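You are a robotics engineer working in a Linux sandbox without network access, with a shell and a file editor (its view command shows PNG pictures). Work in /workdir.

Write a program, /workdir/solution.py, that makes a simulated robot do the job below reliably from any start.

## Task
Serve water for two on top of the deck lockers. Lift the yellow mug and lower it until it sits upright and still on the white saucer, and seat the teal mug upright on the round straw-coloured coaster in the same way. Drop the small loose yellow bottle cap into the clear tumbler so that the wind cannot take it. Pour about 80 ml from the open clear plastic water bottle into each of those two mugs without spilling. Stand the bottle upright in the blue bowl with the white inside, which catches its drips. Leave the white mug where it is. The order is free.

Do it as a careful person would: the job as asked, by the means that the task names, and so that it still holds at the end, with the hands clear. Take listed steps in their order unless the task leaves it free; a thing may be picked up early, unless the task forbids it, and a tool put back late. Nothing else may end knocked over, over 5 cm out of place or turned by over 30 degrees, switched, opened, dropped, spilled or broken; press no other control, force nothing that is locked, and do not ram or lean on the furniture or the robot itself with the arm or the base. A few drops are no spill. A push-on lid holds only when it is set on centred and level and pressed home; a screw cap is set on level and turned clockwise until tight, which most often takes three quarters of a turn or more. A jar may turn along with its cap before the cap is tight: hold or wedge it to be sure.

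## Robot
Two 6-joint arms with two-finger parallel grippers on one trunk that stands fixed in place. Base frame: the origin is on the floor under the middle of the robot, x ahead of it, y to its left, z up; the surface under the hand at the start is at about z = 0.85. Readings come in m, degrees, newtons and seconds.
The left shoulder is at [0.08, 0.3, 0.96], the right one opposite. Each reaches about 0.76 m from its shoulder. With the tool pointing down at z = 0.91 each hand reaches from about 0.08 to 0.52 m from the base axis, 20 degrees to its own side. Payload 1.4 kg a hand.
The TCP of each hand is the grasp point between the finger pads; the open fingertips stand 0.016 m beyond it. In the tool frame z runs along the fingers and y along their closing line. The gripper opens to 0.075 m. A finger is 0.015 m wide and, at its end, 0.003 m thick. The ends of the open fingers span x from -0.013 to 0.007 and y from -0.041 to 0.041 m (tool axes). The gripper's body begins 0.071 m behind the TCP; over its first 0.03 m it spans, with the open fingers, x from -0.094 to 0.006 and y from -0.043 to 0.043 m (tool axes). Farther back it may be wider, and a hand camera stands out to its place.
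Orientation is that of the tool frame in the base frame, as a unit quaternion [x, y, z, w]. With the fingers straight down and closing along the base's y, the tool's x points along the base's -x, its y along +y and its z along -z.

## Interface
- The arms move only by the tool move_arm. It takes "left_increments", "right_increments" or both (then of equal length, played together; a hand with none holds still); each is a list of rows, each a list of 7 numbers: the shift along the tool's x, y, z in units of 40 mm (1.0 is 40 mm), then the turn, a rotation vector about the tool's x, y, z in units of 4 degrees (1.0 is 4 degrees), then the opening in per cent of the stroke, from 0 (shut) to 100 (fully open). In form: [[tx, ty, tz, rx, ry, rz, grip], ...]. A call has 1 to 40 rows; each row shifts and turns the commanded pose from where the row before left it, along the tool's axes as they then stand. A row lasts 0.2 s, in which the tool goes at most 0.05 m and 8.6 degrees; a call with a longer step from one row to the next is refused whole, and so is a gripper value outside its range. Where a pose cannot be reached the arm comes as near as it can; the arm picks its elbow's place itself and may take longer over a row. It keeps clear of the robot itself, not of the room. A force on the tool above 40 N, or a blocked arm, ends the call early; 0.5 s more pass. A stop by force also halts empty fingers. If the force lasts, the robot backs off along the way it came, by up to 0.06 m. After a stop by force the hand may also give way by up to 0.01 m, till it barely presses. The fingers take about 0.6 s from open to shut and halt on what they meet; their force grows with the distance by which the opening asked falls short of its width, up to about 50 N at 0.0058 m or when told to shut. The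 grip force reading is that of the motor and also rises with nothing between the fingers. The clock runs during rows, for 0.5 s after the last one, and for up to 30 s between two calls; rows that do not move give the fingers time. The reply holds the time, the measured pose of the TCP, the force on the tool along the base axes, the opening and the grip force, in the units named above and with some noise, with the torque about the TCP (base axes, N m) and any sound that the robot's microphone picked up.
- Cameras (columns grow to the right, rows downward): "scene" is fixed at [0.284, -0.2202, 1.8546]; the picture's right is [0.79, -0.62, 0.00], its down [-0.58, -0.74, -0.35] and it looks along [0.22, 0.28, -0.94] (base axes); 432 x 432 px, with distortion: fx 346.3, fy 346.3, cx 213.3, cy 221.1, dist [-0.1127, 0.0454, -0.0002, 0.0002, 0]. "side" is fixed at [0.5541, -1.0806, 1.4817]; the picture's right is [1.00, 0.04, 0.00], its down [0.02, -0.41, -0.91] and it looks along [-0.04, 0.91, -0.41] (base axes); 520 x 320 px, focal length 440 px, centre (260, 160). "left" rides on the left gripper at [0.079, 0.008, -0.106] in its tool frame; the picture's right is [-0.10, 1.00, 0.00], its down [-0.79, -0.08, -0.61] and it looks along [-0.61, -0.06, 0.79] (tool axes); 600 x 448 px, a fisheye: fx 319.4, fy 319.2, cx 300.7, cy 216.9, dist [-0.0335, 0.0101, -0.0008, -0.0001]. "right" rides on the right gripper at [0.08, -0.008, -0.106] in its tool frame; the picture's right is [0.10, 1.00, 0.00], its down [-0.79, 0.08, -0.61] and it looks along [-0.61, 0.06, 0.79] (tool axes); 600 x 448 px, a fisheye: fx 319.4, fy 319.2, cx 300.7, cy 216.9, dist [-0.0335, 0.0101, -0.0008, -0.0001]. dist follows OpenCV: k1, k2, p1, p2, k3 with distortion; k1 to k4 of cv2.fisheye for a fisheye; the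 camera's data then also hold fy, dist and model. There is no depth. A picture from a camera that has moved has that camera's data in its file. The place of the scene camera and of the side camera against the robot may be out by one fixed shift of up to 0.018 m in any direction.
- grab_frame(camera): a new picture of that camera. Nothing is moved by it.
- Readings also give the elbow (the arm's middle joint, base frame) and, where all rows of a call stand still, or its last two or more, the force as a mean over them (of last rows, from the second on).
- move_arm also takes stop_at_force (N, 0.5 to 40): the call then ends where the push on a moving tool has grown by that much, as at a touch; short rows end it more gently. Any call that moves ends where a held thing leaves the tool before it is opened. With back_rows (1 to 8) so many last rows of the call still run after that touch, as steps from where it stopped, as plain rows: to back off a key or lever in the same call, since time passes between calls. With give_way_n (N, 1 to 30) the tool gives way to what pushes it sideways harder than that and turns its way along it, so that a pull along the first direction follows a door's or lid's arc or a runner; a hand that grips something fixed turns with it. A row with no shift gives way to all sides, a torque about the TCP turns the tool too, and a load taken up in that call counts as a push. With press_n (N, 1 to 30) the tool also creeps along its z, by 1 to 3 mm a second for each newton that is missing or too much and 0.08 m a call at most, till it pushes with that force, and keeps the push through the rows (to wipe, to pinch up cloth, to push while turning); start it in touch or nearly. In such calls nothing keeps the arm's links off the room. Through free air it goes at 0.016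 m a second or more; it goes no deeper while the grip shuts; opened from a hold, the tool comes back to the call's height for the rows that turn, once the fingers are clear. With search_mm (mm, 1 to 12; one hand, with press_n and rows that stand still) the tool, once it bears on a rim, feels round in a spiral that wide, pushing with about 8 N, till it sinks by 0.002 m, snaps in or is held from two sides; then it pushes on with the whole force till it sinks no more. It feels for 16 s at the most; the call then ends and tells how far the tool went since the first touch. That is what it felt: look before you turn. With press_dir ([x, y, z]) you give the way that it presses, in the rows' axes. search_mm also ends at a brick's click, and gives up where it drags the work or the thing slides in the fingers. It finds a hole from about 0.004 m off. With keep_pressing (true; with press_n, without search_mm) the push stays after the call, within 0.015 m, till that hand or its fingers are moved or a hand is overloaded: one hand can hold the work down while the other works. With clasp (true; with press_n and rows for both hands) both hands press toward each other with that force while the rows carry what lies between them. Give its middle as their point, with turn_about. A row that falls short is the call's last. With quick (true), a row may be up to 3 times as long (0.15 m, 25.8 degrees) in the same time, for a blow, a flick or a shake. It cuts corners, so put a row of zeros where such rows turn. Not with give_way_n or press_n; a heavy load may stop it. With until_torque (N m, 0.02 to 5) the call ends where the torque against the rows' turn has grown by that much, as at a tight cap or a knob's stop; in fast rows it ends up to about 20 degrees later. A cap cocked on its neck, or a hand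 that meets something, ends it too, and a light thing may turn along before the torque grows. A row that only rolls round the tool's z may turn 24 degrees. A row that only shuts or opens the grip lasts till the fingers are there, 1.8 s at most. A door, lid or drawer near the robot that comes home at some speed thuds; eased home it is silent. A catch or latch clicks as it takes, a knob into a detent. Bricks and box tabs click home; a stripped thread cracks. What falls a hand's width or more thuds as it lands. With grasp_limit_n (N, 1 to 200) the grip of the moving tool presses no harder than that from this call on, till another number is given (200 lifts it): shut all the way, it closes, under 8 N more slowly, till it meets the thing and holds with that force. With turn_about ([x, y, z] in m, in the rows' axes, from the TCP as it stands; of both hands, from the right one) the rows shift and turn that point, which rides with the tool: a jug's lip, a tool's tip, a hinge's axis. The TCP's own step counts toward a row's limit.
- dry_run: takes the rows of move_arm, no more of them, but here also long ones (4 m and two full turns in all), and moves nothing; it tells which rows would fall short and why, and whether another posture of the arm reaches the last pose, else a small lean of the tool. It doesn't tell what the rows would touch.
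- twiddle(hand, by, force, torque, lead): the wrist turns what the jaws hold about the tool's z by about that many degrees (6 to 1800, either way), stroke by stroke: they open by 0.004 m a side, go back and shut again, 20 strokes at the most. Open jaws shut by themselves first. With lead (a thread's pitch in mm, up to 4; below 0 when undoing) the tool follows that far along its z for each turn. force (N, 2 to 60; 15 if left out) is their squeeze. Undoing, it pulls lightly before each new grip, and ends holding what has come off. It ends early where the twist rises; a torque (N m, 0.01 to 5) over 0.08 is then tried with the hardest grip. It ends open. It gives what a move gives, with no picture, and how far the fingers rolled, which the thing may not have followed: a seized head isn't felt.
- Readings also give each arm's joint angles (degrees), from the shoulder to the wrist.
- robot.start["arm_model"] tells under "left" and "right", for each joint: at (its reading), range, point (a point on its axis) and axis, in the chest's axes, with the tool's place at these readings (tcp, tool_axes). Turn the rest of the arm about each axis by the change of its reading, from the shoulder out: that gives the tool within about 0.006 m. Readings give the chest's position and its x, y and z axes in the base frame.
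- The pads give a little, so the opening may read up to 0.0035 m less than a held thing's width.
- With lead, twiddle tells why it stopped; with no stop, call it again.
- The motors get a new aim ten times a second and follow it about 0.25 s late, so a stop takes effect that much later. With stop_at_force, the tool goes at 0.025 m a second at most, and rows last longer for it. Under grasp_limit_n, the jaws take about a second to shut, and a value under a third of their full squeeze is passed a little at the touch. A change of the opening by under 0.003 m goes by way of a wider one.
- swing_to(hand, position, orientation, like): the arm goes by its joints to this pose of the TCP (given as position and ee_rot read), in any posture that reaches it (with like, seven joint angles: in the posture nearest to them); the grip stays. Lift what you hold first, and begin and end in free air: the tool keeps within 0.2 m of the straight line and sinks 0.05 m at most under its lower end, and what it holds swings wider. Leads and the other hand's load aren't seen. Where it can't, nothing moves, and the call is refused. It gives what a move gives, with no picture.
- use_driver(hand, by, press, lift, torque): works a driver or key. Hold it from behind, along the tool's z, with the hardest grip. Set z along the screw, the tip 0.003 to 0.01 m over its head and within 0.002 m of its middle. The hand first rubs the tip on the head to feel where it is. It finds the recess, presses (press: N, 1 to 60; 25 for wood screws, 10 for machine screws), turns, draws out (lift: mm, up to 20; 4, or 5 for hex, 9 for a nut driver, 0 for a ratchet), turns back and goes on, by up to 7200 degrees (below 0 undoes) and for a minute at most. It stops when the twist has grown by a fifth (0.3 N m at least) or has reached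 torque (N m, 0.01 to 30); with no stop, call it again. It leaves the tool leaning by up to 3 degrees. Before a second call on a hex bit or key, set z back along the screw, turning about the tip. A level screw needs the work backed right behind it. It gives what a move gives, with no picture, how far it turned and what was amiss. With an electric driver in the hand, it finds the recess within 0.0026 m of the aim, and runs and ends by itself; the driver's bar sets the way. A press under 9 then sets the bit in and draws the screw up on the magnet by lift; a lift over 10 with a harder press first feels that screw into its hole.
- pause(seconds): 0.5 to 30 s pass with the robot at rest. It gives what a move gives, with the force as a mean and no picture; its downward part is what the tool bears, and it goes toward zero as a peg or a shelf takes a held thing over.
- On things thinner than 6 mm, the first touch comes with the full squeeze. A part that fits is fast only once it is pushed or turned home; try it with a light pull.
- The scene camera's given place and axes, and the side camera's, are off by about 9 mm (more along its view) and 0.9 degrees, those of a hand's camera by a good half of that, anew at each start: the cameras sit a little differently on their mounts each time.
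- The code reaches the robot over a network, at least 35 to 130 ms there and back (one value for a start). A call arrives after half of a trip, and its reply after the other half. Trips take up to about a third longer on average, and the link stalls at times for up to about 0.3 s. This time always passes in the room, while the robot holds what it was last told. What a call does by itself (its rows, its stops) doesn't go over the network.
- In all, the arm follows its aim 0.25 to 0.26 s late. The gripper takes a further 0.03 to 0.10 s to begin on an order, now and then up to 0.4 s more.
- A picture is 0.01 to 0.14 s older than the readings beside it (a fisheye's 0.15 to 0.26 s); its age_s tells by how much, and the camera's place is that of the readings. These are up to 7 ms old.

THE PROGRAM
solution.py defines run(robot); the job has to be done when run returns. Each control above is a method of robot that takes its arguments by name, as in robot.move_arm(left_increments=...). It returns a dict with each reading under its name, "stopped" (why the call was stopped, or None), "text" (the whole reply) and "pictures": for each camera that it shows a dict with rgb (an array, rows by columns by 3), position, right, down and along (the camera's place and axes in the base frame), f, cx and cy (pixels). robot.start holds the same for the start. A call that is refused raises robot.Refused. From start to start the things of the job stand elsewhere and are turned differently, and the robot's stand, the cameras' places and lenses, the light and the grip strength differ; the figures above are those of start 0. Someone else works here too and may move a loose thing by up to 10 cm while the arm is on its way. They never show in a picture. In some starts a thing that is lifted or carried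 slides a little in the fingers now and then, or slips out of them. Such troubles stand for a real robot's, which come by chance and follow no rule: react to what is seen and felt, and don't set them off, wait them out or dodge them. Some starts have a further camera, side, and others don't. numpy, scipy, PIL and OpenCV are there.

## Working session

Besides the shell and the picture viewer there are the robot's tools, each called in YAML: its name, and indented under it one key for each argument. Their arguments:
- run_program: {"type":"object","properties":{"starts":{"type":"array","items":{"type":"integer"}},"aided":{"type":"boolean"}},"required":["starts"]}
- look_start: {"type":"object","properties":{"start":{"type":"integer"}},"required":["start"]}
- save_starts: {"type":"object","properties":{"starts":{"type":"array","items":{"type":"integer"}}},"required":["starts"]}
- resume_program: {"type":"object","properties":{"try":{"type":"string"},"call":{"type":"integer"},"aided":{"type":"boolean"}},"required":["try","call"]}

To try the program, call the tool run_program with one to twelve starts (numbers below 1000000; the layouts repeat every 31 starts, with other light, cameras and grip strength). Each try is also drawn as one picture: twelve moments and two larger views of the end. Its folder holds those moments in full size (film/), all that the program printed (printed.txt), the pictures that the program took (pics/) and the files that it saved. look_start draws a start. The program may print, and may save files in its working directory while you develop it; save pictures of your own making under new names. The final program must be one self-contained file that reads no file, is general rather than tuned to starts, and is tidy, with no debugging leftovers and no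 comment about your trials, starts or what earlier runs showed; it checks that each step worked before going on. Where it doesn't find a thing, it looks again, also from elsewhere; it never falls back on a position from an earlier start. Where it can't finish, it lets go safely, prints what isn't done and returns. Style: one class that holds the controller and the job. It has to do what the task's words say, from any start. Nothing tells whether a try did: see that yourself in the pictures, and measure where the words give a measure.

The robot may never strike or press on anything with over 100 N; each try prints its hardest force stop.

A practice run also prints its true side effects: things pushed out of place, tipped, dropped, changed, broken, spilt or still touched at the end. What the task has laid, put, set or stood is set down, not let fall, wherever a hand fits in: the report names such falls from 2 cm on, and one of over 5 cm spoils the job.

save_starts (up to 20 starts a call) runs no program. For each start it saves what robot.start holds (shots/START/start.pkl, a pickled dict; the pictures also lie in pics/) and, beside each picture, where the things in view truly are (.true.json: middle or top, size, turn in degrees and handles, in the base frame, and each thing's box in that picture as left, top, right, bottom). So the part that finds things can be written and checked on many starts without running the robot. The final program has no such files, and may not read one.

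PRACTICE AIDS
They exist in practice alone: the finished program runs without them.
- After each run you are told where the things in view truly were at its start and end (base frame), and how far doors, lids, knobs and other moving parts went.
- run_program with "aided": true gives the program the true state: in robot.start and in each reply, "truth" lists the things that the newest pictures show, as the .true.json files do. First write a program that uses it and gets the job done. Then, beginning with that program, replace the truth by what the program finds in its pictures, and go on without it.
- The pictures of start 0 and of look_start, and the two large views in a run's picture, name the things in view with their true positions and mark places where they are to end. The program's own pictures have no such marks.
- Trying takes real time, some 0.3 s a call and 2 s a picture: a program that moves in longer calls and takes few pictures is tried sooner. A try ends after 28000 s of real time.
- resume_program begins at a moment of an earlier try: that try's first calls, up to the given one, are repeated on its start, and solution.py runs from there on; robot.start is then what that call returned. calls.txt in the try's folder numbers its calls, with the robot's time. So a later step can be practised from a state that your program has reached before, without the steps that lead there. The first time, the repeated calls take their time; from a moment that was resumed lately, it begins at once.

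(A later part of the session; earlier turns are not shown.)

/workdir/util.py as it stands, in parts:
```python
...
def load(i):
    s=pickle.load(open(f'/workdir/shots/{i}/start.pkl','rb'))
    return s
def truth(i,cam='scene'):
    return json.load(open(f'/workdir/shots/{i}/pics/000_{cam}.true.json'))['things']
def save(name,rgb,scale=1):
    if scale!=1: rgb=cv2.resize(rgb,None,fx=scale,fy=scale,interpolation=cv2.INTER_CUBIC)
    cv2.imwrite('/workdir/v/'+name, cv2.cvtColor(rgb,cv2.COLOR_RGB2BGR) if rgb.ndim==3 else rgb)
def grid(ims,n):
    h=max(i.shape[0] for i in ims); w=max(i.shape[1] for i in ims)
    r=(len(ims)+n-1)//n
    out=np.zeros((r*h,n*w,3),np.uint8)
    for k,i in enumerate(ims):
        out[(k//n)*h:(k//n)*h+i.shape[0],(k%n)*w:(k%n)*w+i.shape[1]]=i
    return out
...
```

View /workdir/v/a.png

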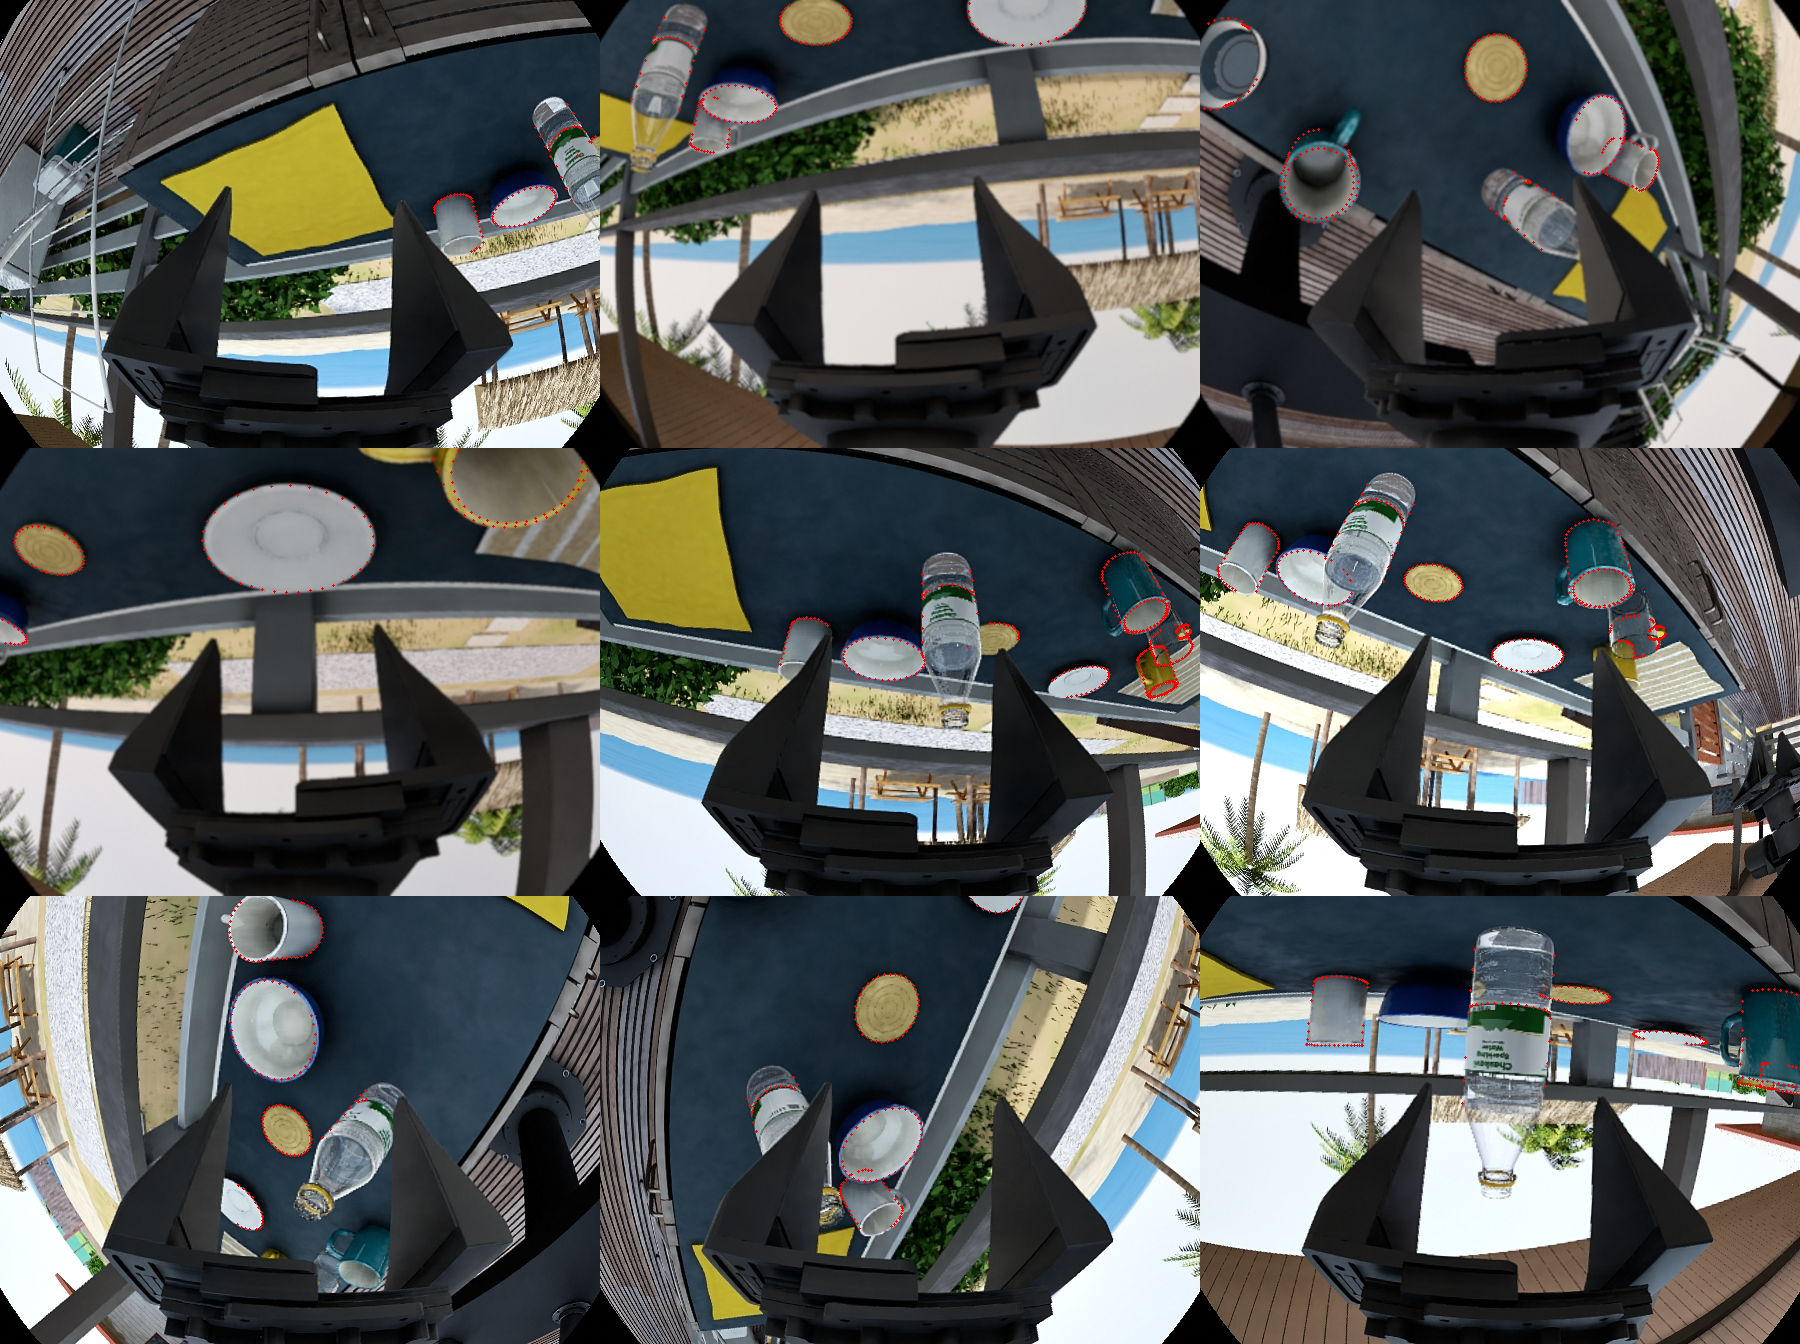

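```bash
cd /workdir && ls -la && cat lib0.py && cat util.py
```

```text
total 88
drwxr-xr-x  7 agent agent 4096 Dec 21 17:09 .
drwxr-xr-x 22 root  root  4096 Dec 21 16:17 ..
-rw-r--r--  1 agent agent 1268 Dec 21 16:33 e1.py
-rw-r--r--  1 agent agent 1314 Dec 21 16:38 e2.py
-rw-r--r--  1 agent agent 1942 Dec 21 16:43 e3.py
-rw-r--r--  1 agent agent 3003 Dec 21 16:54 e4.py
-rw-r--r--  1 agent agent 6404 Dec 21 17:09 fit0.py
-rw-r--r--  1 agent agent 1037 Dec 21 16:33 k0.py
-rw-r--r--  1 agent agent 4988 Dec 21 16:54 lib0.py
drwxr-xr-x  2 agent agent 4096 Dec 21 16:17 pics
drwxr-xr-x  6 agent agent 4096 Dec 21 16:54 runs
drwxr-xr-x 33 agent agent 4096 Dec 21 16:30 shots
-rw-r--r--  1 agent agent 7991 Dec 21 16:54 solution.py
drwxr-xr-x  3 agent agent 4096 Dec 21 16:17 start0
-rw-r--r--  1 agent agent  768 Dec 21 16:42 t1.py
-rw-r--r--  1 agent agent  721 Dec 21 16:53 t2.py
-rw-r--r--  1 agent agent 1296 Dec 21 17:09 t3.py
-rw-r--r--  1 agent agent 2574 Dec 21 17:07 util.py
drwxr-xr-x  2 agent agent 4096 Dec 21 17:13 v
import numpy as np, cv2, pickle, time
from scipy.spatial.transform import Rotation as Rot
np.set_printoptions(precision=4,suppress=True,linewidth=160)
def ori(az,pitch,roll=0.):
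    return Rot.from_euler('ZYZ',[az,90+pitch,roll],degrees=True).as_matrix()
def ik(hand,p,R):
    sg=1 if hand=='left' else -1
    w=np.asarray(p)-R@[0.044,0,0.1663]-[0.06,0.3*sg,0.96]
    a=np.arctan2(w[1],w[0]); r=np.hypot(w[0],w[1])-0.02
    L=Rot.from_euler('z',-a).as_matrix()@R
    z=L[:,2]
    yaw=np.arcsin(np.clip(z[1],-1,1)); pit=np.arctan2(-z[2],z[0])
    B=Rot.from_euler('YZY',[pit,yaw,np.pi/2]).as_matrix()
    M=B.T@L; roll=np.arctan2(M[1,0],M[0,0])
    u=r-0.074*np.cos(pit); v=w[2]+0.074*np.sin(pit); d=np.hypot(u,v)
    l1,l2=0.264,np.hypot(.245,.06)
    if d>l1+l2: return None
    e=np.arccos(np.clip((d*d-l1*l1-l2*l2)/(2*l1*l2),-1,1))
    q2=np.arctan2(u,v)-np.arctan2(l2*np.sin(e),l1+l2*np.cos(e))
    q3=e+np.arctan2(.06,.245)
    q4=pit+np.pi/2-q2-q3
    return np.degrees([-sg*a,q2,0,q3,q4,np.pi/2+sg*yaw,-sg*roll])
class Exp:
    def __init__(s,robot):
        s.r=robot; s.last=robot.start; s.log=[]; s.cmd={}; s.grip={'left':100,'right':100}; s.truth={}
        for h in ('left','right'): s.cmd[h]=s.pose(h)
        s.note('start',robot.start)
    def pose(s,h):
        return np.array(s.last[h+'_position']),Rot.from_quat(s.last[h+'_ee_rot']).as_matrix()
    def note(s,tag,rep):
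        if 'left_position' in rep: s.last=rep
        s.log.append((tag,dict(s.cmd),rep))
        return rep
    def dump(s,name='log.pkl'):
        pickle.dump(s.log,open(name,'wb'))
    def rows(s,h,path,grip):
        p,R=s.cmd[h]; out=[]
        for p1,R1 in path:
            out.append(list(R.T@(p1-p)/0.04)+list(np.degrees(Rot.from_matrix(R.T@R1).as_rotvec())/4)+[grip]); p,R=p1,R1
        return [[float(x) for x in r] for r in out]
    def line(s,h,p1,R1,step=0.03,turn=6,n=None):
        p,R=s.cmd[h]; p1=np.array(p1,float)
        if R1 is None: R1=R
        rv=Rot.from_matrix(R.T@R1).as_rotvec()
        n=n or int(max(1,np.ceil(np.linalg.norm(p1-p)/step),np.ceil(np.degrees(np.linalg.norm(rv))/turn)))
        return [(p+(p1-p)*k/n,R@Rot.from_rotvec(rv*k/n).as_matrix()) for k in range(1,n+1)]
    def play(s,h,path,grip=None,tag='move',**kw):
        if grip is not None: s.grip[h]=grip
        for i in range(0,len(path),40):
            part=path[i:i+40]
            rows=s.rows(h,part,s.grip[h]); s.cmd[h]=part[-1]
            t=time.time()
            rep=s.note(tag,s.r.move_arm(**{h+'_increments':rows},**kw))
            p,R=s.pose(h)
            print(tag,h,'t',rep['t'],'real %.1f'%(time.time()-t),'err',(p-s.cmd[h][0])*1000,np.degrees(Rot.from_matrix(R@s.cmd[h][1].T).as_rotvec()).round(1),'F',rep[h+'_wrist_force'],'T',rep[h+'_ft_torque'],'w',rep[h+'_width'],rep[h+'_gripper_force'],rep['stopped'],list(rep.get('pictures',{})))
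            if rep['stopped']: print(rep['text']); break
        return rep
    def go(s,h,p,R=None,grip=None,step=0.03,turn=6,n=None,tag='move',**kw):
        return s.play(h,s.line(h,p,R,step,turn,n),grip,tag,**kw)
    def snap(s,cam,tag='snap'):
        t=time.time(); rep=s.note(tag,s.r.grab_frame(camera=cam))
        for t_ in rep.get('truth',[]): s.truth[t_['name']+str(len([1]))]=t_
        print(tag,cam,'real %.1f'%(time.time()-t))
        return rep
LO=np.array([-148,-88,0,2,-87,3,-117.]);HI=np.array([148,118,0,174,87,177,117.])
def ok(q): return q is not None and np.all(q>=LO) and np.all(q<=HI)
def fk(hand,q):
    sg=1 if hand=='left' else -1
    a,q2,_,q3,q4,yaw,roll=np.radians(q); a=-sg*a; yaw=sg*(yaw-np.pi/2); roll=-sg*roll
    Y=lambda t:Rot.from_euler('y',t).as_matrix()
    A=Rot.from_euler('z',a).as_matrix(); pit=q2+q3+q4-np.pi/2
    w=np.array([.02,0,0])+Y(q2)@[0,0,.264]+Y(q2+q3)@[-.06,0,.245]+Y(pit)@[.074,0,0]
    R=A@Y(pit)@Rot.from_euler('ZYZ',[yaw,np.pi/2,roll]).as_matrix()
    return np.array([.06,.3*sg,.96])+A@w+R@[.044,0,.1663],R
def jgo(s,h,p,R,grip=None,tag='jmove',step=0.04,turn=7):
    q0=ik(h,*s.cmd[h]); q1=ik(h,np.array(p,float),R)
    assert ok(q1),(h,p,q1)
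    n=1
    while True:
        path=[fk(h,q0+(q1-q0)*k/n) for k in range(1,n+1)]
        r=np.array(s.rows(h,path,0))
        if np.linalg.norm(r[:,:3],axis=1).max()*.04<step and np.linalg.norm(r[:,3:6],axis=1).max()*4<turn: break
        n+=1
    return s.play(h,path,grip,tag)
Exp.jgo=jgo
_play=Exp.play
def play(s,h,path,*a,**k):
    for p,R in path: assert ok(ik(h,p,R)),('unreachable',h,p,ik(h,p,R))
    return _play(s,h,path,*a,**k)
Exp.play=play
def polar(h,az,r,z):
    sg=1 if h=='left' else -1
    return np.array([.06+r*np.cos(np.radians(az)),.3*sg+r*np.sin(np.radians(az)),z])
KP=np.array([80,80,1,80,10,10,10.])
def jac(h,q,at=(0,0,0)):
    p,R=fk(h,q);p=p+R@at;J=np.zeros((3,7))
    for i in (0,1,3,4,5,6):
        d=np.array(q,float);d[i]+=.01;p1,R1=fk(h,d)
        J[:,i]=(p1+R1@at-p)/np.radians(.01)
    return J
def ff(h,p,R,W,at=(0.025,0,0)):
    q=ik(h,p,R)
    return fk(h,q+np.degrees(jac(h,q,np.array(at))[2]*W/KP))
import pickle, json, numpy as np, cv2, os
def load(i):
    s=pickle.load(open(f'/workdir/shots/{i}/start.pkl','rb'))
    return s
def truth(i,cam='scene'):
    return json.load(open(f'/workdir/shots/{i}/pics/000_{cam}.true.json'))['things']
def save(name,rgb,scale=1):
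    if scale!=1: rgb=cv2.resize(rgb,None,fx=scale,fy=scale,interpolation=cv2.INTER_CUBIC)
    cv2.imwrite('/workdir/v/'+name, cv2.cvtColor(rgb,cv2.COLOR_RGB2BGR) if rgb.ndim==3 else rgb)
def grid(ims,n):
    h=max(i.shape[0] for i in ims); w=max(i.shape[1] for i in ims)
    r=(len(ims)+n-1)//n
    out=np.zeros((r*h,n*w,3),np.uint8)
    for k,i in enumerate(ims):
        out[(k//n)*h:(k//n)*h+i.shape[0],(k%n)*w:(k%n)*w+i.shape[1]]=i
    return out
def project(c,P):
    P=np.asarray(P,float)-c['position']
    x,y,z=P@c['right'],P@c['down'],P@c['along']
    fx,fy=c['f'],c.get('fy',c['f'])
    if c.get('model')=='fisheye':
        r=np.hypot(x,y)+1e-12;t=np.arctan2(r,z);k=c['dist'];t2=t*t
        s=t*(1+t2*(k[0]+t2*(k[1]+t2*(k[2]+t2*k[3]))))/r
        u,v=x*s,y*s
    else:
        u,v=x/z,y/z
        if 'dist' in c:
            k1,k2,p1,p2,k3=c['dist'];r2=u*u+v*v;s=1+r2*(k1+r2*(k2+r2*k3))
            u,v=u*s+2*p1*u*v+p2*(r2+2*u*u),v*s+p1*(r2+2*v*v)+2*p2*u*v
    return np.stack([c['cx']+fx*u,c['cy']+fy*v],-1)
RINGS={'mug':[(0.039,0.088),(0.039,0)],'woven coaster':[(0.047,0.005)],'lid':[(.016,.013),(.016,0)],'deck tumbler':[(.04,.092),(.033,0)],'saucer':[(.075,.02)],'picnic water bottle':[(.032,0),(.032,.13),(.013,.213)],'bowl':[(.068,.059)]}
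def overlay(c,things,scale=1):
    im=cv2.resize(c['rgb'],None,fx=scale,fy=scale,interpolation=cv2.INTER_CUBIC)
    a=np.linspace(0,2*np.pi,60)
    for t in things:
        for r,z in RINGS.get(t['name'],[]):
            P=np.c_[t['centre'][0]+r*np.cos(a),t['centre'][1]+r*np.sin(a),np.full(60,.85+z)]
            cv2.polylines(im,[np.round(((project(c,P)+.5)*scale-.5)*16).astype(np.int32)],True,(255,0,0),1,cv2.LINE_AA,4)
    return im
def virt(c,target,half,n=400):
    """upright pinhole crop around a world point"""
    d=np.array(target)-c['position'];D=np.linalg.norm(d);d/=D
    r=np.cross(d,[0,0,1]);r/=np.linalg.norm(r);dn=np.cross(d,r)
    g=np.linspace(-half,half,n);X,Y=np.meshgrid(g,g)
    uv=project(c,np.array(target)+X[...,None]*r+Y[...,None]*dn).astype(np.float32)
    return cv2.remap(c['rgb'],uv[...,0],uv[...,1],cv2.INTER_CUBIC)
def pics(run,cam=None):
    L=pickle.load(open(f'/workdir/runs/{run}/log.pkl','rb'))
    return [dict(p,name=c,tag=t) for t,cm,r in L[1:] for c,p in r.get('pictures',{}).items() if cam in (None,c)]
```

```bash
cd /workdir && cat fit0.py && cat t3.py && cat e4.py && cat e2.py && ls runs runs/004_start0 runs/004_start0/pics shots/0 shots/0/pics
```

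```text
import numpy as np, cv2
from scipy.spatial.transform import Rotation as Rot
TOP=0.85
CH={'yellow':[.5,.5,-1],'teal':[-.6,1,-.4],'white':[.6,.4,0],'blue':[-.5,-.5,1],'green':[-.5,1,-.5]}
def mug(c): return [('far',.039,.086,c,1),('side',.038,(.008,.08),c,1),('near',.0375,.003,c,1),('hole',.0345,.087,c,-1)]
SH={'yellow':mug('yellow'),'teal':mug('teal'),
 'white':mug('white')[:3],
 'saucer':[('ring',.0745,.019,'white',1)],'coaster':[('ring',.047,.003,'yellow',1)],
 'bowl':[('hole',.064,.058,'white',1)],
 'cap':[('far',.016,.012,'yellow',1),('near',.016,.001,'yellow',1)],
 'tumbler':[('far',.039,.09,'white',1),('side',.038,(.06,.088),'white',1),('near',.037,.057,'white',1)],
 'bottle':[('side',.032,(.01,.135),'white',1),('face',.032,.06,'green',1)]}
def mkview(p,pivot=None):
    v=dict(p);v['R']=np.array([p['right'],p['down'],p['along']]);u,_,w=np.linalg.svd(v['R']);v['R']=u@w;v['p']=np.array(p['position'],float)
    v['pivot']=v['p'].copy() if pivot is None else np.array(pivot)
    v['img']=p['rgb'].astype(np.float32);v['maps']={k:cv2.GaussianBlur(v['img']@np.float32(w),(0,0),.7) for k,w in CH.items()}
    v['d']=np.zeros(6);v['R0'],v['p0']=v['R'].copy(),v['p'].copy()
    return v
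def setd(v,d):
    v['d']=d;Q=Rot.from_rotvec(d[3:]).as_matrix();v['R']=v['R0']@Q.T;v['p']=v['pivot']+Q@(v['p0']-v['pivot'])+d[:3]
def proj(c,P):
    Q=(P-c['p'])@c['R'].T;x,y,z=Q[...,0],Q[...,1],Q[...,2]
    if c.get('model')=='fisheye':
        r=np.hypot(x,y)+1e-12;t=np.arctan2(r,z);k=c['dist'];t2=t*t
        s=t*(1+t2*(k[0]+t2*(k[1]+t2*(k[2]+t2*k[3]))))/r;u,v=x*s,y*s
    else:
        u,v=x/z,y/z
        if 'dist' in c:
            k1,k2,p1,p2,k3=c['dist'];r2=u*u+v*v;s=1+r2*(k1+r2*(k2+r2*k3))
            u,v=u*s+2*p1*u*v+p2*(r2+2*u*u),v*s+p1*(r2+2*v*v)+2*p2*u*v
    return np.stack([c['cx']+c['f']*u,c['cy']+c.get('fy',c['f'])*v],-1)
def samp(m,uv):
    s=uv.shape[:-1];uv=uv.reshape(-1,2).astype(np.float32);n=len(uv);k=-n%1000
    uv=np.r_[uv,np.zeros((k,2),np.float32)].reshape(-1,1000,2)
    return cv2.remap(m,uv,None,cv2.INTER_LINEAR,borderValue=np.nan).ravel()[:n].reshape(s)
def contour(name,c,eye):
    d=eye-c;D=np.hypot(*d[:2]);a0=np.arctan2(d[1],d[0]);out=[]
    for fi,(kind,r,z,ch,sg) in enumerate(SH[name]):
        t=np.arccos(min(1,r/D))
        if kind=='side':
            if t<.3: continue
            zz=np.tile(np.linspace(*z,8),2);a=a0+np.repeat([t,-t],8);T=np.tile([0,0,1.],(16,1))
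        else:
            a=np.linspace(-np.pi,np.pi,36,endpoint=False);above=d[2]>z;near=np.abs(a)<t
            keep={'ring':np.full(36,above),'hole':np.full(36,d[2]-z>.2*D),'far':near!=above,'near':near==above,'face':np.abs(a)<t-.2}[kind]
            a=a0+a[keep];zz=np.full(len(a),z);T=np.c_[-np.sin(a),np.cos(a),0*a]
        o=np.c_[np.cos(a),np.sin(a),0*a];P=o*r+np.outer(zz,[0,0,1])
        N=np.cross(T,P-d);N/=np.linalg.norm(N,axis=1)[:,None]
        ref=np.tile([0,0,-1.],(len(a),1)) if kind in('face',) or (kind=='near' and above) else np.tile([0,0,1.],(len(a),1)) if kind=='far' and not above else o
        N*=np.sign((N*ref).sum(1))[:,None]
        if len(a): out.append((fi,P,N,ch,sg))
    return out
def edges(v,name,c,w,mask=None):
    rows=[]
    for fi,P,N,ch,sg in contour(name,c,v['p']):
        P=P+c;u=proj(v,P);J=np.stack([(proj(v,P+e*1e-4)-u)/1e-4 for e in np.eye(3)],-1)
        T=np.cross(N,P-v['p']);t=np.einsum('nij,nj->ni',J,T);n=np.c_[-t[:,1],t[:,0]];n/=np.linalg.norm(n,axis=1)[:,None]
        n*=np.sign((n*np.einsum('nij,nj->ni',J,N)).sum(1))[:,None]
        s=np.arange(-w-1.5,w+1.6,.5);pr=samp(v['maps'][ch],u[:,None]+s[:,None]*n[:,None])
        g=sg*(pr[:,:-4]-pr[:,4:]);s=s[2:-2];good=np.isfinite(g).all(1)&(((P-v['p'])@v['R'][2])>0.03);g=np.nan_to_num(g)
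        if mask is not None: good&=samp(mask,u)>.5
        pk=(g[:,1:-1]>=g[:,:-2])&(g[:,1:-1]>=g[:,2:])
        k=np.argmax(np.where(pk,g[:,1:-1],0)*np.exp(-.5*(s[1:-1]/w)**2),1)+1;i=np.arange(len(k))
        a,b,c2=g[i,k-1],g[i,k],g[i,k+1];off=s[k]+.25*(a-c2)/np.minimum(a-2*b+c2,-1e-6)
        good&=(b>4)&pk[i,k-1]
        G=np.einsum('ni,nij->nj',n,J)
        rows.append((fi,P[good],G[good],off[good],u[good]+off[good,None]*n[good],(G*N).sum(1)[good]))
    return rows
def score(v,name,c,shifts,delta=.003,mask=None):
    tot=0;n=0
    for fi,P,N,ch,sg in contour(name,c,v['p']):
        Q=c+P+shifts[:,None];m=v['maps'][ch];u=proj(v,Q-delta*N)
        d=np.nan_to_num(np.tanh(sg*(samp(m,u)-samp(m,proj(v,Q+delta*N)))/30))
        if mask is not None: d=d*np.nan_to_num(samp(mask,u))
        tot=tot+d.sum(1);n+=len(P)
    return tot,n
def named(T):
    o={}
    ms=sorted([t for t in T if t['name']=='mug'],key=lambda t:-t['centre'][1])
    for t in T:
        n={'woven coaster':'coaster','lid':'cap','deck tumbler':'tumbler','saucer':'saucer','picnic water bottle':'bottle','bowl':'bowl'}.get(t['name'])
        c=np.array([*t['centre'][:2],t['foot_top_z'][0]]) if 'foot_top_z' in t else None
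        if t['name']=='mug':
            n=['yellow','teal','white'][ms.index(t)];c[:2]-=.0195*np.array([np.cos(np.radians(t['yaw'])),np.sin(np.radians(t['yaw']))])
        if n:o[n]=c
    return o
def gmask(shape):
    m=np.ones(shape[:2],np.float32)
    cv2.fillPoly(m,[np.array([[215,175],[240,180],[235,335],[375,325],[370,170],[410,185],[525,320],[520,448],[100,448],[95,320]])],0)
    return m
def solvecam(v,W,mask,sig,coarse=True):
    if coarse:
        best=(-1e9,None)
        for rz in (-.04,0,.04):
          for a in np.arange(-.1,.101,.0125):
            for b in np.arange(-.1,.101,.0125):
                d=np.zeros(6);w=v['R0'].T@[a,b,rz];d[3:]=w;d[:3]=-np.cross(w,v['p0']-v['pivot'])*0;setd(v,d)
                s=sum(np.sum(score(v,n,c,np.zeros((1,3)),.004,mask)[0]) for n,c in W.items() if n in('saucer','coaster','yellow','teal','cap','bowl'))
                if s>best[0]:best=(s,d)
        setd(v,best[1])
    for w in (8,6,4,3,2,2):
        A=[];b=[]
        for n,c in W.items():
            for fi,P,G,off,u,gn in edges(v,n,c,w,mask):
                A.append(np.c_[-G,-np.cross(P-v['pivot'],G)]);b.append(off)
        A=np.vstack(A);b=np.concatenate(b);x=np.zeros(6)
        for it in range(5):
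            wt=1/(1+((b-A@x)/(w/3))**2)
            x=np.linalg.solve(A.T@(A*wt[:,None])+np.diag(1/sig**2),A.T@(b*wt)-v['d']/sig**2)
        setd(v,v['d']+x)
    return np.sqrt(np.diag(np.linalg.inv(A.T@(A*wt[:,None])+np.diag(1/sig**2)))),np.median(np.abs(b-A@x)),len(b)
from fit0 import *
from util import *
import pickle
np.set_printoptions(precision=1,suppress=True,linewidth=200)
L=pickle.load(open('runs/004_start0/log.pkl','rb'));W=named(truth(0));last=L[0][2];ims=[];res={};out=[]
for t,cm,r in L[1:]:
    if 'left_position' in r: last=r
    for c,p in r.get('pictures',{}).items():
        hand=c in('left','right')
        v=mkview(p,last[c+'_position'] if hand else None);mask=gmask(p['rgb'].shape) if hand else None
        sd,med,n=solvecam(v,W,mask,np.array([.02]*3+[.06]*3))
        print(c,np.array(last[c+'_joint angles']) if hand else '',v['d'][:3]*1000,np.degrees(v['d'][3:]),'sd',sd[:3]*1000,'%.2f'%med,n)
        out.append((c,last.get(c+'_joint angles'),v['p'],v['R'],sd,v['d'],last.get(c+'_position'),last.get(c+'_ee_rot')))
        im=p['rgb'].copy()
        for nme,cc in W.items():
            for fi,P,G,off,u,gn in edges(v,nme,cc,3,mask):
                if hand: res.setdefault((nme,fi),[]).extend(off/gn*1000)
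                for q in proj(v,P): cv2.circle(im,tuple(np.round(q).astype(int)),1,(255,0,0),-1)
        if hand: ims.append(im)
for k,x in res.items(): print(k,SH[k[0]][k[1]],len(x),'%.2f %.2f'%(np.median(x),np.std(x)))
pickle.dump(out,open('v/cams0.pkl','wb'))
save('a.png',grid([ims[i] for i in (1,4,6,9,13,14,16,18,21)],3))
def bt(rep):
    return [(t['centre'],t['tilt'],t['yaw'],t['foot_top_z']) for t in rep.get('truth',[]) if 'bottle' in t['name'] or (t['name']=='mug' and abs(t['centre'][1]-.08)<.05)]
def run(robot):
    e=Exp(robot)
    h='right'
    def dq(): return (np.array(e.last[h+'_joint angles'])-ik(h,*e.cmd[h]))[[0,1,3,4,5,6]].round(2)
    def weigh(tag,n=2,amp=np.array([0,1.,0,1.,2,0,0])):
        q=ik(h,*e.cmd[h])
        for k in range(n):
            for s in (1,-1):
                e.play(h,[fk(h,q+s*amp*a) for a in (.5,1,1,1,.75,.5,.25,0,0,0)],tag=tag+str(s))
                print('   W',tag,s,dq(),e.last[h+'_position'],e.last.get(h+'_mean force'))
    try:
        b=np.array([0.508,-0.164,0.955]); az=np.degrees(np.arctan2(b[1]+.3,b[0]-.06)); d=ori(az,0)[:,2]; ph=4
        e.jgo('left',*fk('left',[-8,23,0,80,85,52,73]))
        e.go(h,b-d*0.05,ori(az,ph)); e.snap(h)
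        e.go(h,b+d*0.004,step=0.01); e.snap(h)
        e.go(h,e.cmd[h][0],grip=0,n=6,grasp_limit_n=40); print(bt(e.snap(h)))
        p0,R0=e.cmd[h]; W=4.0
        e.play(h,[ff(h,p0,R0,W*a) for a in (.2,.4,.6,.8,1)]+[ff(h,p0+[0,0,z],R0,W) for z in (.01,.02,.03,.04,.05)]); print(bt(e.snap(h)),e.pose(h)[0]-p0)
        weigh('up0',3)
        weigh('up0j4',2,np.array([0,0,0,0,2,0,0]))
        lipz=0.108
        m=np.array([.423,.082,.938]); az2=33.
        f=ori(az2,0)[:,2]; l=ori(az2,0)[:,1]
        def pose(th):
            up=np.interp(th,[0,50,75],[.17,.11,.06]); back=np.interp(th,[0,70],[.10,.008])
            T=Rot.from_rotvec(-f*np.radians(th)).as_matrix()
            lip=T@(np.array([0,0,lipz])+0.011*l-0.004*f)
            return ff(h,m+[0,0,up]-l*back-lip, T@ori(az2,ph),W)
        p,R=pose(0); e.go(h,p,R,step=0.015)
        e.play(h,[pose(t) for t in np.arange(4,69,4)])
        for c in ('left','side'): r=e.snap(c,'t68')
        print(bt(r))
        weigh('tilt0',2,np.array([0,.8,0,.8,1.5,0,0]))
        e.play(h,[pose(t) for t in (70,72,74,75)])
        q=ik(h,*e.cmd[h]); a=np.array([0,.8,0,.8,1.5,0,0])
        e.play(h,[fk(h,q+a*k) for k in (.5,1,1,.66,.33,0,0,0)])
        print(bt(e.snap('left','t75')))
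        sg=np.sign(q[6]); q4=e.last[h+'_joint angles'][4]
        for k in range(1,16):
            q[6]+=sg*1.0
            e.play(h,[fk(h,q)]*5,tag='pour')
            r=e.snap('left','pour'); print('   P',k,dq(),e.last[h+'_position'],e.last.get(h+'_mean force'),bt(r))
            if q4-e.last[h+'_joint angles'][4]>0.85: break
        e.play(h,[pose(t) for t in (76,72,68)])
        weigh('tilt1',2,np.array([0,.8,0,.8,1.5,0,0]))
        e.play(h,[pose(t) for t in np.arange(63,-1,-7)])
        e.go(h,*ff(h,p0+[0,0,.05],R0,W),step=0.02)
        weigh('up1',2)
        e.play(h,[ff(h,p0+[0,0,z],R0,3.2) for z in (.04,.03,.02,.01,0)]+[ff(h,p0,R0,3.2*a) for a in (.75,.5,.25,0)])
        e.go(h,p0,R0,grip=100,n=5)
        e.go(h,b-d*0.06,step=.02); print(bt(e.snap(h,'level')))
        e.go(h,b-d*0.12+[0,0,.03],ori(az,25)); e.snap(h,'level'); e.snap('left','end')
    finally:
        e.dump()
def view(e,h,az,r,z,pitch,roll,yaw=0):
    while not ok(ik(h,polar(h,az,r,z),ori(az+yaw,pitch,roll))): pitch-=2
    e.jgo(h,polar(h,az,r,z),ori(az+yaw,pitch,roll)); e.snap(h,'view')
def run(robot):
    e=Exp(robot)
    try:
        for h,sg in (('left',1),('right',-1)):
            e.go(h,[0.28,0.3*sg,0.97],ori(0,90))
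            view(e,h,30*sg,0.25,1.1,70,0)
        for c in ('scene','side'): e.snap(c)
        for h,sg in (('left',1),('right',-1)):
            view(e,h,-10*sg,0.3,1.1,70,0)
            view(e,h,-35*sg,0.35,1.12,65,0)
            view(e,h,-20*sg,0.5,1.12,55,0)
            e.snap('scene'); e.snap('side')
            view(e,h,0,0.45,1.12,60,100*sg)
            view(e,h,-30*sg,0.5,1.12,60,100*sg)
            view(e,h,-30*sg,0.5,1.12,60,-100*sg)
            view(e,h,-20*sg,0.6,1.12,60,-100*sg)
            e.snap('scene'); e.snap('side')
            if h=='left':
                view(e,h,-5,0.55,1.0,60,0)
                view(e,h,-10,0.4,1.0,80,0)
                view(e,h,-30,0.4,1.0,80,0)
            view(e,h,30*sg,0.25,1.1,70,0)
        h='right'; b=np.array([0.508,-0.164,0.975]); az=np.degrees(np.arctan2(b[1]+.3,b[0]-.06)); d=ori(az,0)[:,2]
        e.jgo(h,b-d*0.12,ori(az,30)); e.snap(h)
        e.go(h,b-d*0.07,ori(az,10)); e.snap(h); e.snap('side')
    finally:
        e.dump()
runs:
003_start0
004_start0
005_start0
006_start0

runs/004_start0:
calls.txt
film
film.png
log.pkl
pics
printed.txt
solution.py

runs/004_start0/pics:
000_left.json
000_left.png
000_right.json
000_right.png
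000_scene.json
000_scene.png
000_side.json
000_side.png
003_left.json
003_left.png
007_right.json
007_right.png
008_scene.json
008_scene.png
009_side.json
009_side.png
011_left.json
011_left.png
013_left.json
013_left.png
015_left.json
015_left.png
016_scene.json
016_scene.png
017_side.json
017_side.png
019_left.json
019_left.png
022_left.json
022_left.png
025_left.json
025_left.png
027_left.json
027_left.png
028_scene.json
028_scene.png
029_side.json
029_side.png
031_left.json
031_left.png
034_left.json
034_left.png
036_left.json
036_left.png
038_left.json
038_left.png
041_right.json
041_right.png
043_right.json
043_right.png
045_right.json
045_right.png
046_scene.json
046_scene.png
047_side.json
047_side.png
049_right.json
049_right.png
052_right.json
052_right.png
055_right.json
055_right.png
057_right.json
057_right.png
058_scene.json
058_scene.png
059_side.json
059_side.png
061_right.json
061_right.png
064_right.json
064_right.png
066_right.json
066_right.png
067_side.json
067_side.png

shots/0:
pics
start.pkl

shots/0/pics:
000_left.json
000_left.png
000_left.true.json
000_right.json
000_right.png
000_right.true.json
000_scene.json
000_scene.png
000_scene.true.json
000_side.json
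000_side.png
000_side.true.json
```

```bash
cd /workdir && python -c "
from util import *
ims=[]
for i in range(16):
    s=load(i); ims.append(s['pictures']['scene']['rgb'])
save('a.png',grid(ims,4))
for i in (0,8,24,5):
    s=load(i); print({k:(v.shape if k=='rgb' else v) for k,v in s['pictures']['scene'].items()})
print(load(0).keys())
print(truth(0))
"
```

```text
{'position': array([ 0.284 , -0.2202,  1.8546]), 'right': array([ 0.7866, -0.6174,  0.    ]), 'down': array([-0.5779, -0.7363, -0.3521]), 'along': array([ 0.2174,  0.277 , -0.936 ]), 'f': 346.3, 'cx': 213.3, 'cy': 221.1, 'fy': 346.3, 'dist': array([-0.1127,  0.0454, -0.0002,  0.0002,  0.    ]), 'model': 'radial', 'age_s': 0.073, 'rgb': (432, 432, 3)}
{'position': array([0.0384, 0.0067, 1.4653]), 'right': array([ 0.0791, -0.9969,  0.    ]), 'down': array([-0.8486, -0.0673, -0.5247]), 'along': array([ 0.5231,  0.0415, -0.8513]), 'f': 209.4, 'cx': 213.3, 'cy': 221.1, 'fy': 209.4, 'dist': array([-0.1127,  0.0454, -0.0002,  0.0002,  0.    ]), 'model': 'radial', 'age_s': 0.031, 'rgb': (432, 432, 3)}
{'position': array([0.0363, 0.0044, 1.4633]), 'right': array([ 0.053 , -0.9986,  0.    ]), 'down': array([-0.8626, -0.0458, -0.5039]), 'along': array([ 0.5032,  0.0267, -0.8638]), 'f': 218.2, 'cx': 213.3, 'cy': 221.1, 'fy': 218.2, 'dist': array([-0.1127,  0.0454, -0.0002,  0.0002,  0.    ]), 'model': 'radial', 'age_s': 0.017, 'rgb': (432, 432, 3)}
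{'position': array([ 0.5563, -0.3633,  1.8621]), 'right': array([0.9624, 0.2716, 0.    ]), 'down': array([ 0.2536, -0.8988, -0.3577]), 'along': array([-0.0971,  0.3442, -0.9339]), 'f': 401.5, 'cx': 213.3, 'cy': 221.1, 'fy': 401.5, 'dist': array([-0.1127,  0.0454, -0.0002,  0.0002,  0.    ]), 'model': 'radial', 'age_s': 0.114, 'rgb': (432, 432, 3)}
dict_keys(['stopped', 'text', 't', 'left_position', 'left_ee_rot', 'left_wrist_force', 'left_ft_torque', 'left_width', 'left_gripper_force', 'left_joint angles', 'left_elbow', 'right_position', 'right_ee_rot', 'right_wrist_force', 'right_ft_torque', 'right_width', 'right_gripper_force', 'right_joint angles', 'right_elbow', 'chest position', 'chest axes', 'pictures', 'arm_model'])
[{'name': 'mug', 'centre': [0.423, 0.082, 0.894], 'size': [0.117, 0.078, 0.088], 'yaw': 3.0, 'tilt': 0, 'foot_top_z': [0.85, 0.938], 'handles': [[0.474, 0.084, 0.9]], 'box': [174, 220, 210, 255]}, {'name': 'woven coaster', 'centre': [0.632, -0.032, 0.852], 'size': [0.094, 0.094, 0.005], 'yaw': -5.0, 'tilt': 0, 'foot_top_z': [0.85, 0.855], 'box': [256, 211, 287, 239]}, {'name': 'lid', 'centre': [0.45, 0.354, 0.856], 'size': [0.032, 0.032, 0.013], 'yaw': 0.0, 'tilt': 0, 'foot_top_z': [0.85, 0.863], 'box': [147, 169, 156, 179]}, {'name': 'deck tumbler', 'centre': [0.444, 0.228, 0.896], 'size': [0.08, 0.078, 0.092], 'yaw': -92.0, 'tilt': 0, 'foot_top_z': [0.85, 0.942], 'box': [155, 178, 184, 212]}, {'name': 'mug', 'centre': [0.555, 0.338, 0.894], 'size': [0.117, 0.078, 0.088], 'yaw': -84.0, 'tilt': 0, 'foot_top_z': [0.85, 0.938], 'handles': [[0.56, 0.287, 0.9]], 'box': [160, 131, 191, 166]}, {'name': 'saucer', 'centre': [0.692, 0.228, 0.86], 'size': [0.15, 0.148, 0.02], 'yaw': -95.0, 'tilt': 0, 'foot_top_z': [0.85, 0.87], 'box': [210, 136, 254, 176]}, {'name':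 'picnic water bottle', 'centre': [0.508, -0.164, 0.956], 'size': [0.064, 0.064, 0.213], 'yaw': -52.0, 'tilt': 0, 'foot_top_z': [0.85, 1.063], 'box': [260, 261, 289, 294]}, {'name': 'bowl', 'centre': [0.669, -0.211, 0.879], 'size': [0.136, 0.133, 0.059], 'yaw': -90.0, 'tilt': 0, 'foot_top_z': [0.85, 0.909], 'box': [302, 233, 349, 280]}, {'name': 'mug', 'centre': [0.719, -0.336, 0.894], 'size': [0.117, 0.078, 0.088], 'yaw': 0.0, 'tilt': 0, 'foot_top_z': [0.85, 0.938], 'handles': [[0.77, -0.336, 0.9]], 'box': [345, 263, 384, 299]}, {'name': 'deck cloth', 'centre': [0.581, -0.621, 0.853], 'corners': [[0.727, -0.45, 0.853], [0.404, -0.463, 0.853], [0.425, -0.786, 0.853], [0.747, -0.772, 0.854]], 'top_z': 0.856, 'box': [315, 308, 439, 446]}, {'name': 'beaker', 'centre': [0.543, -0.245, 0.513], 'size': [0.076, 0.072, 0.105], 'yaw': -89.0, 'tilt': 0, 'foot_top_z': [0.46, 0.565]}, {'name': 'towel locker door', 'centre': [0.369, 0.255, 0.47], 'handles': [[0.329, 0.45, 0.728]], 'moves': 'turns', 'axis': [0.0, 0.0, 1.0], 'pivot': [0.359, 0.034, 0.09], 'now': 0.0, 'shut_open': [0.0, 95.0], 'box': [130, 197, 203, 299]}, {'name': 'game locker door', 'centre': [0.369, -0.195, 0.47], 'handles': [[0.329, -0.39, 0.728]], 'moves': 'turns', 'axis': [0.0, 0.0, -1.0], 'pivot': [0.359, 0.026, 0.09], 'now': 0.0, 'shut_open': [0.0, 95.0], 'box': [191, 262, 299, 390]}, {'name': 'picnic mat', 'centre': [0.579, 0.629, 0.852], 'corners': [[0.723, 0.839, 0.852], [0.427, 0.848, 0.852], [0.429, 0.426, 0.852], [0.725, 0.416, 0.852]], 'top_z': 0.855, 'box': [72, 53, 205, 156]}, {'name': 'steel boule', 'centre': [0.546, -0.141, 0.496], 'size': [0.073, 0.073, 0.073], 'yaw': -90.0, 'tilt': 0, 'foot_top_z': [0.46, 0.533]}]
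```

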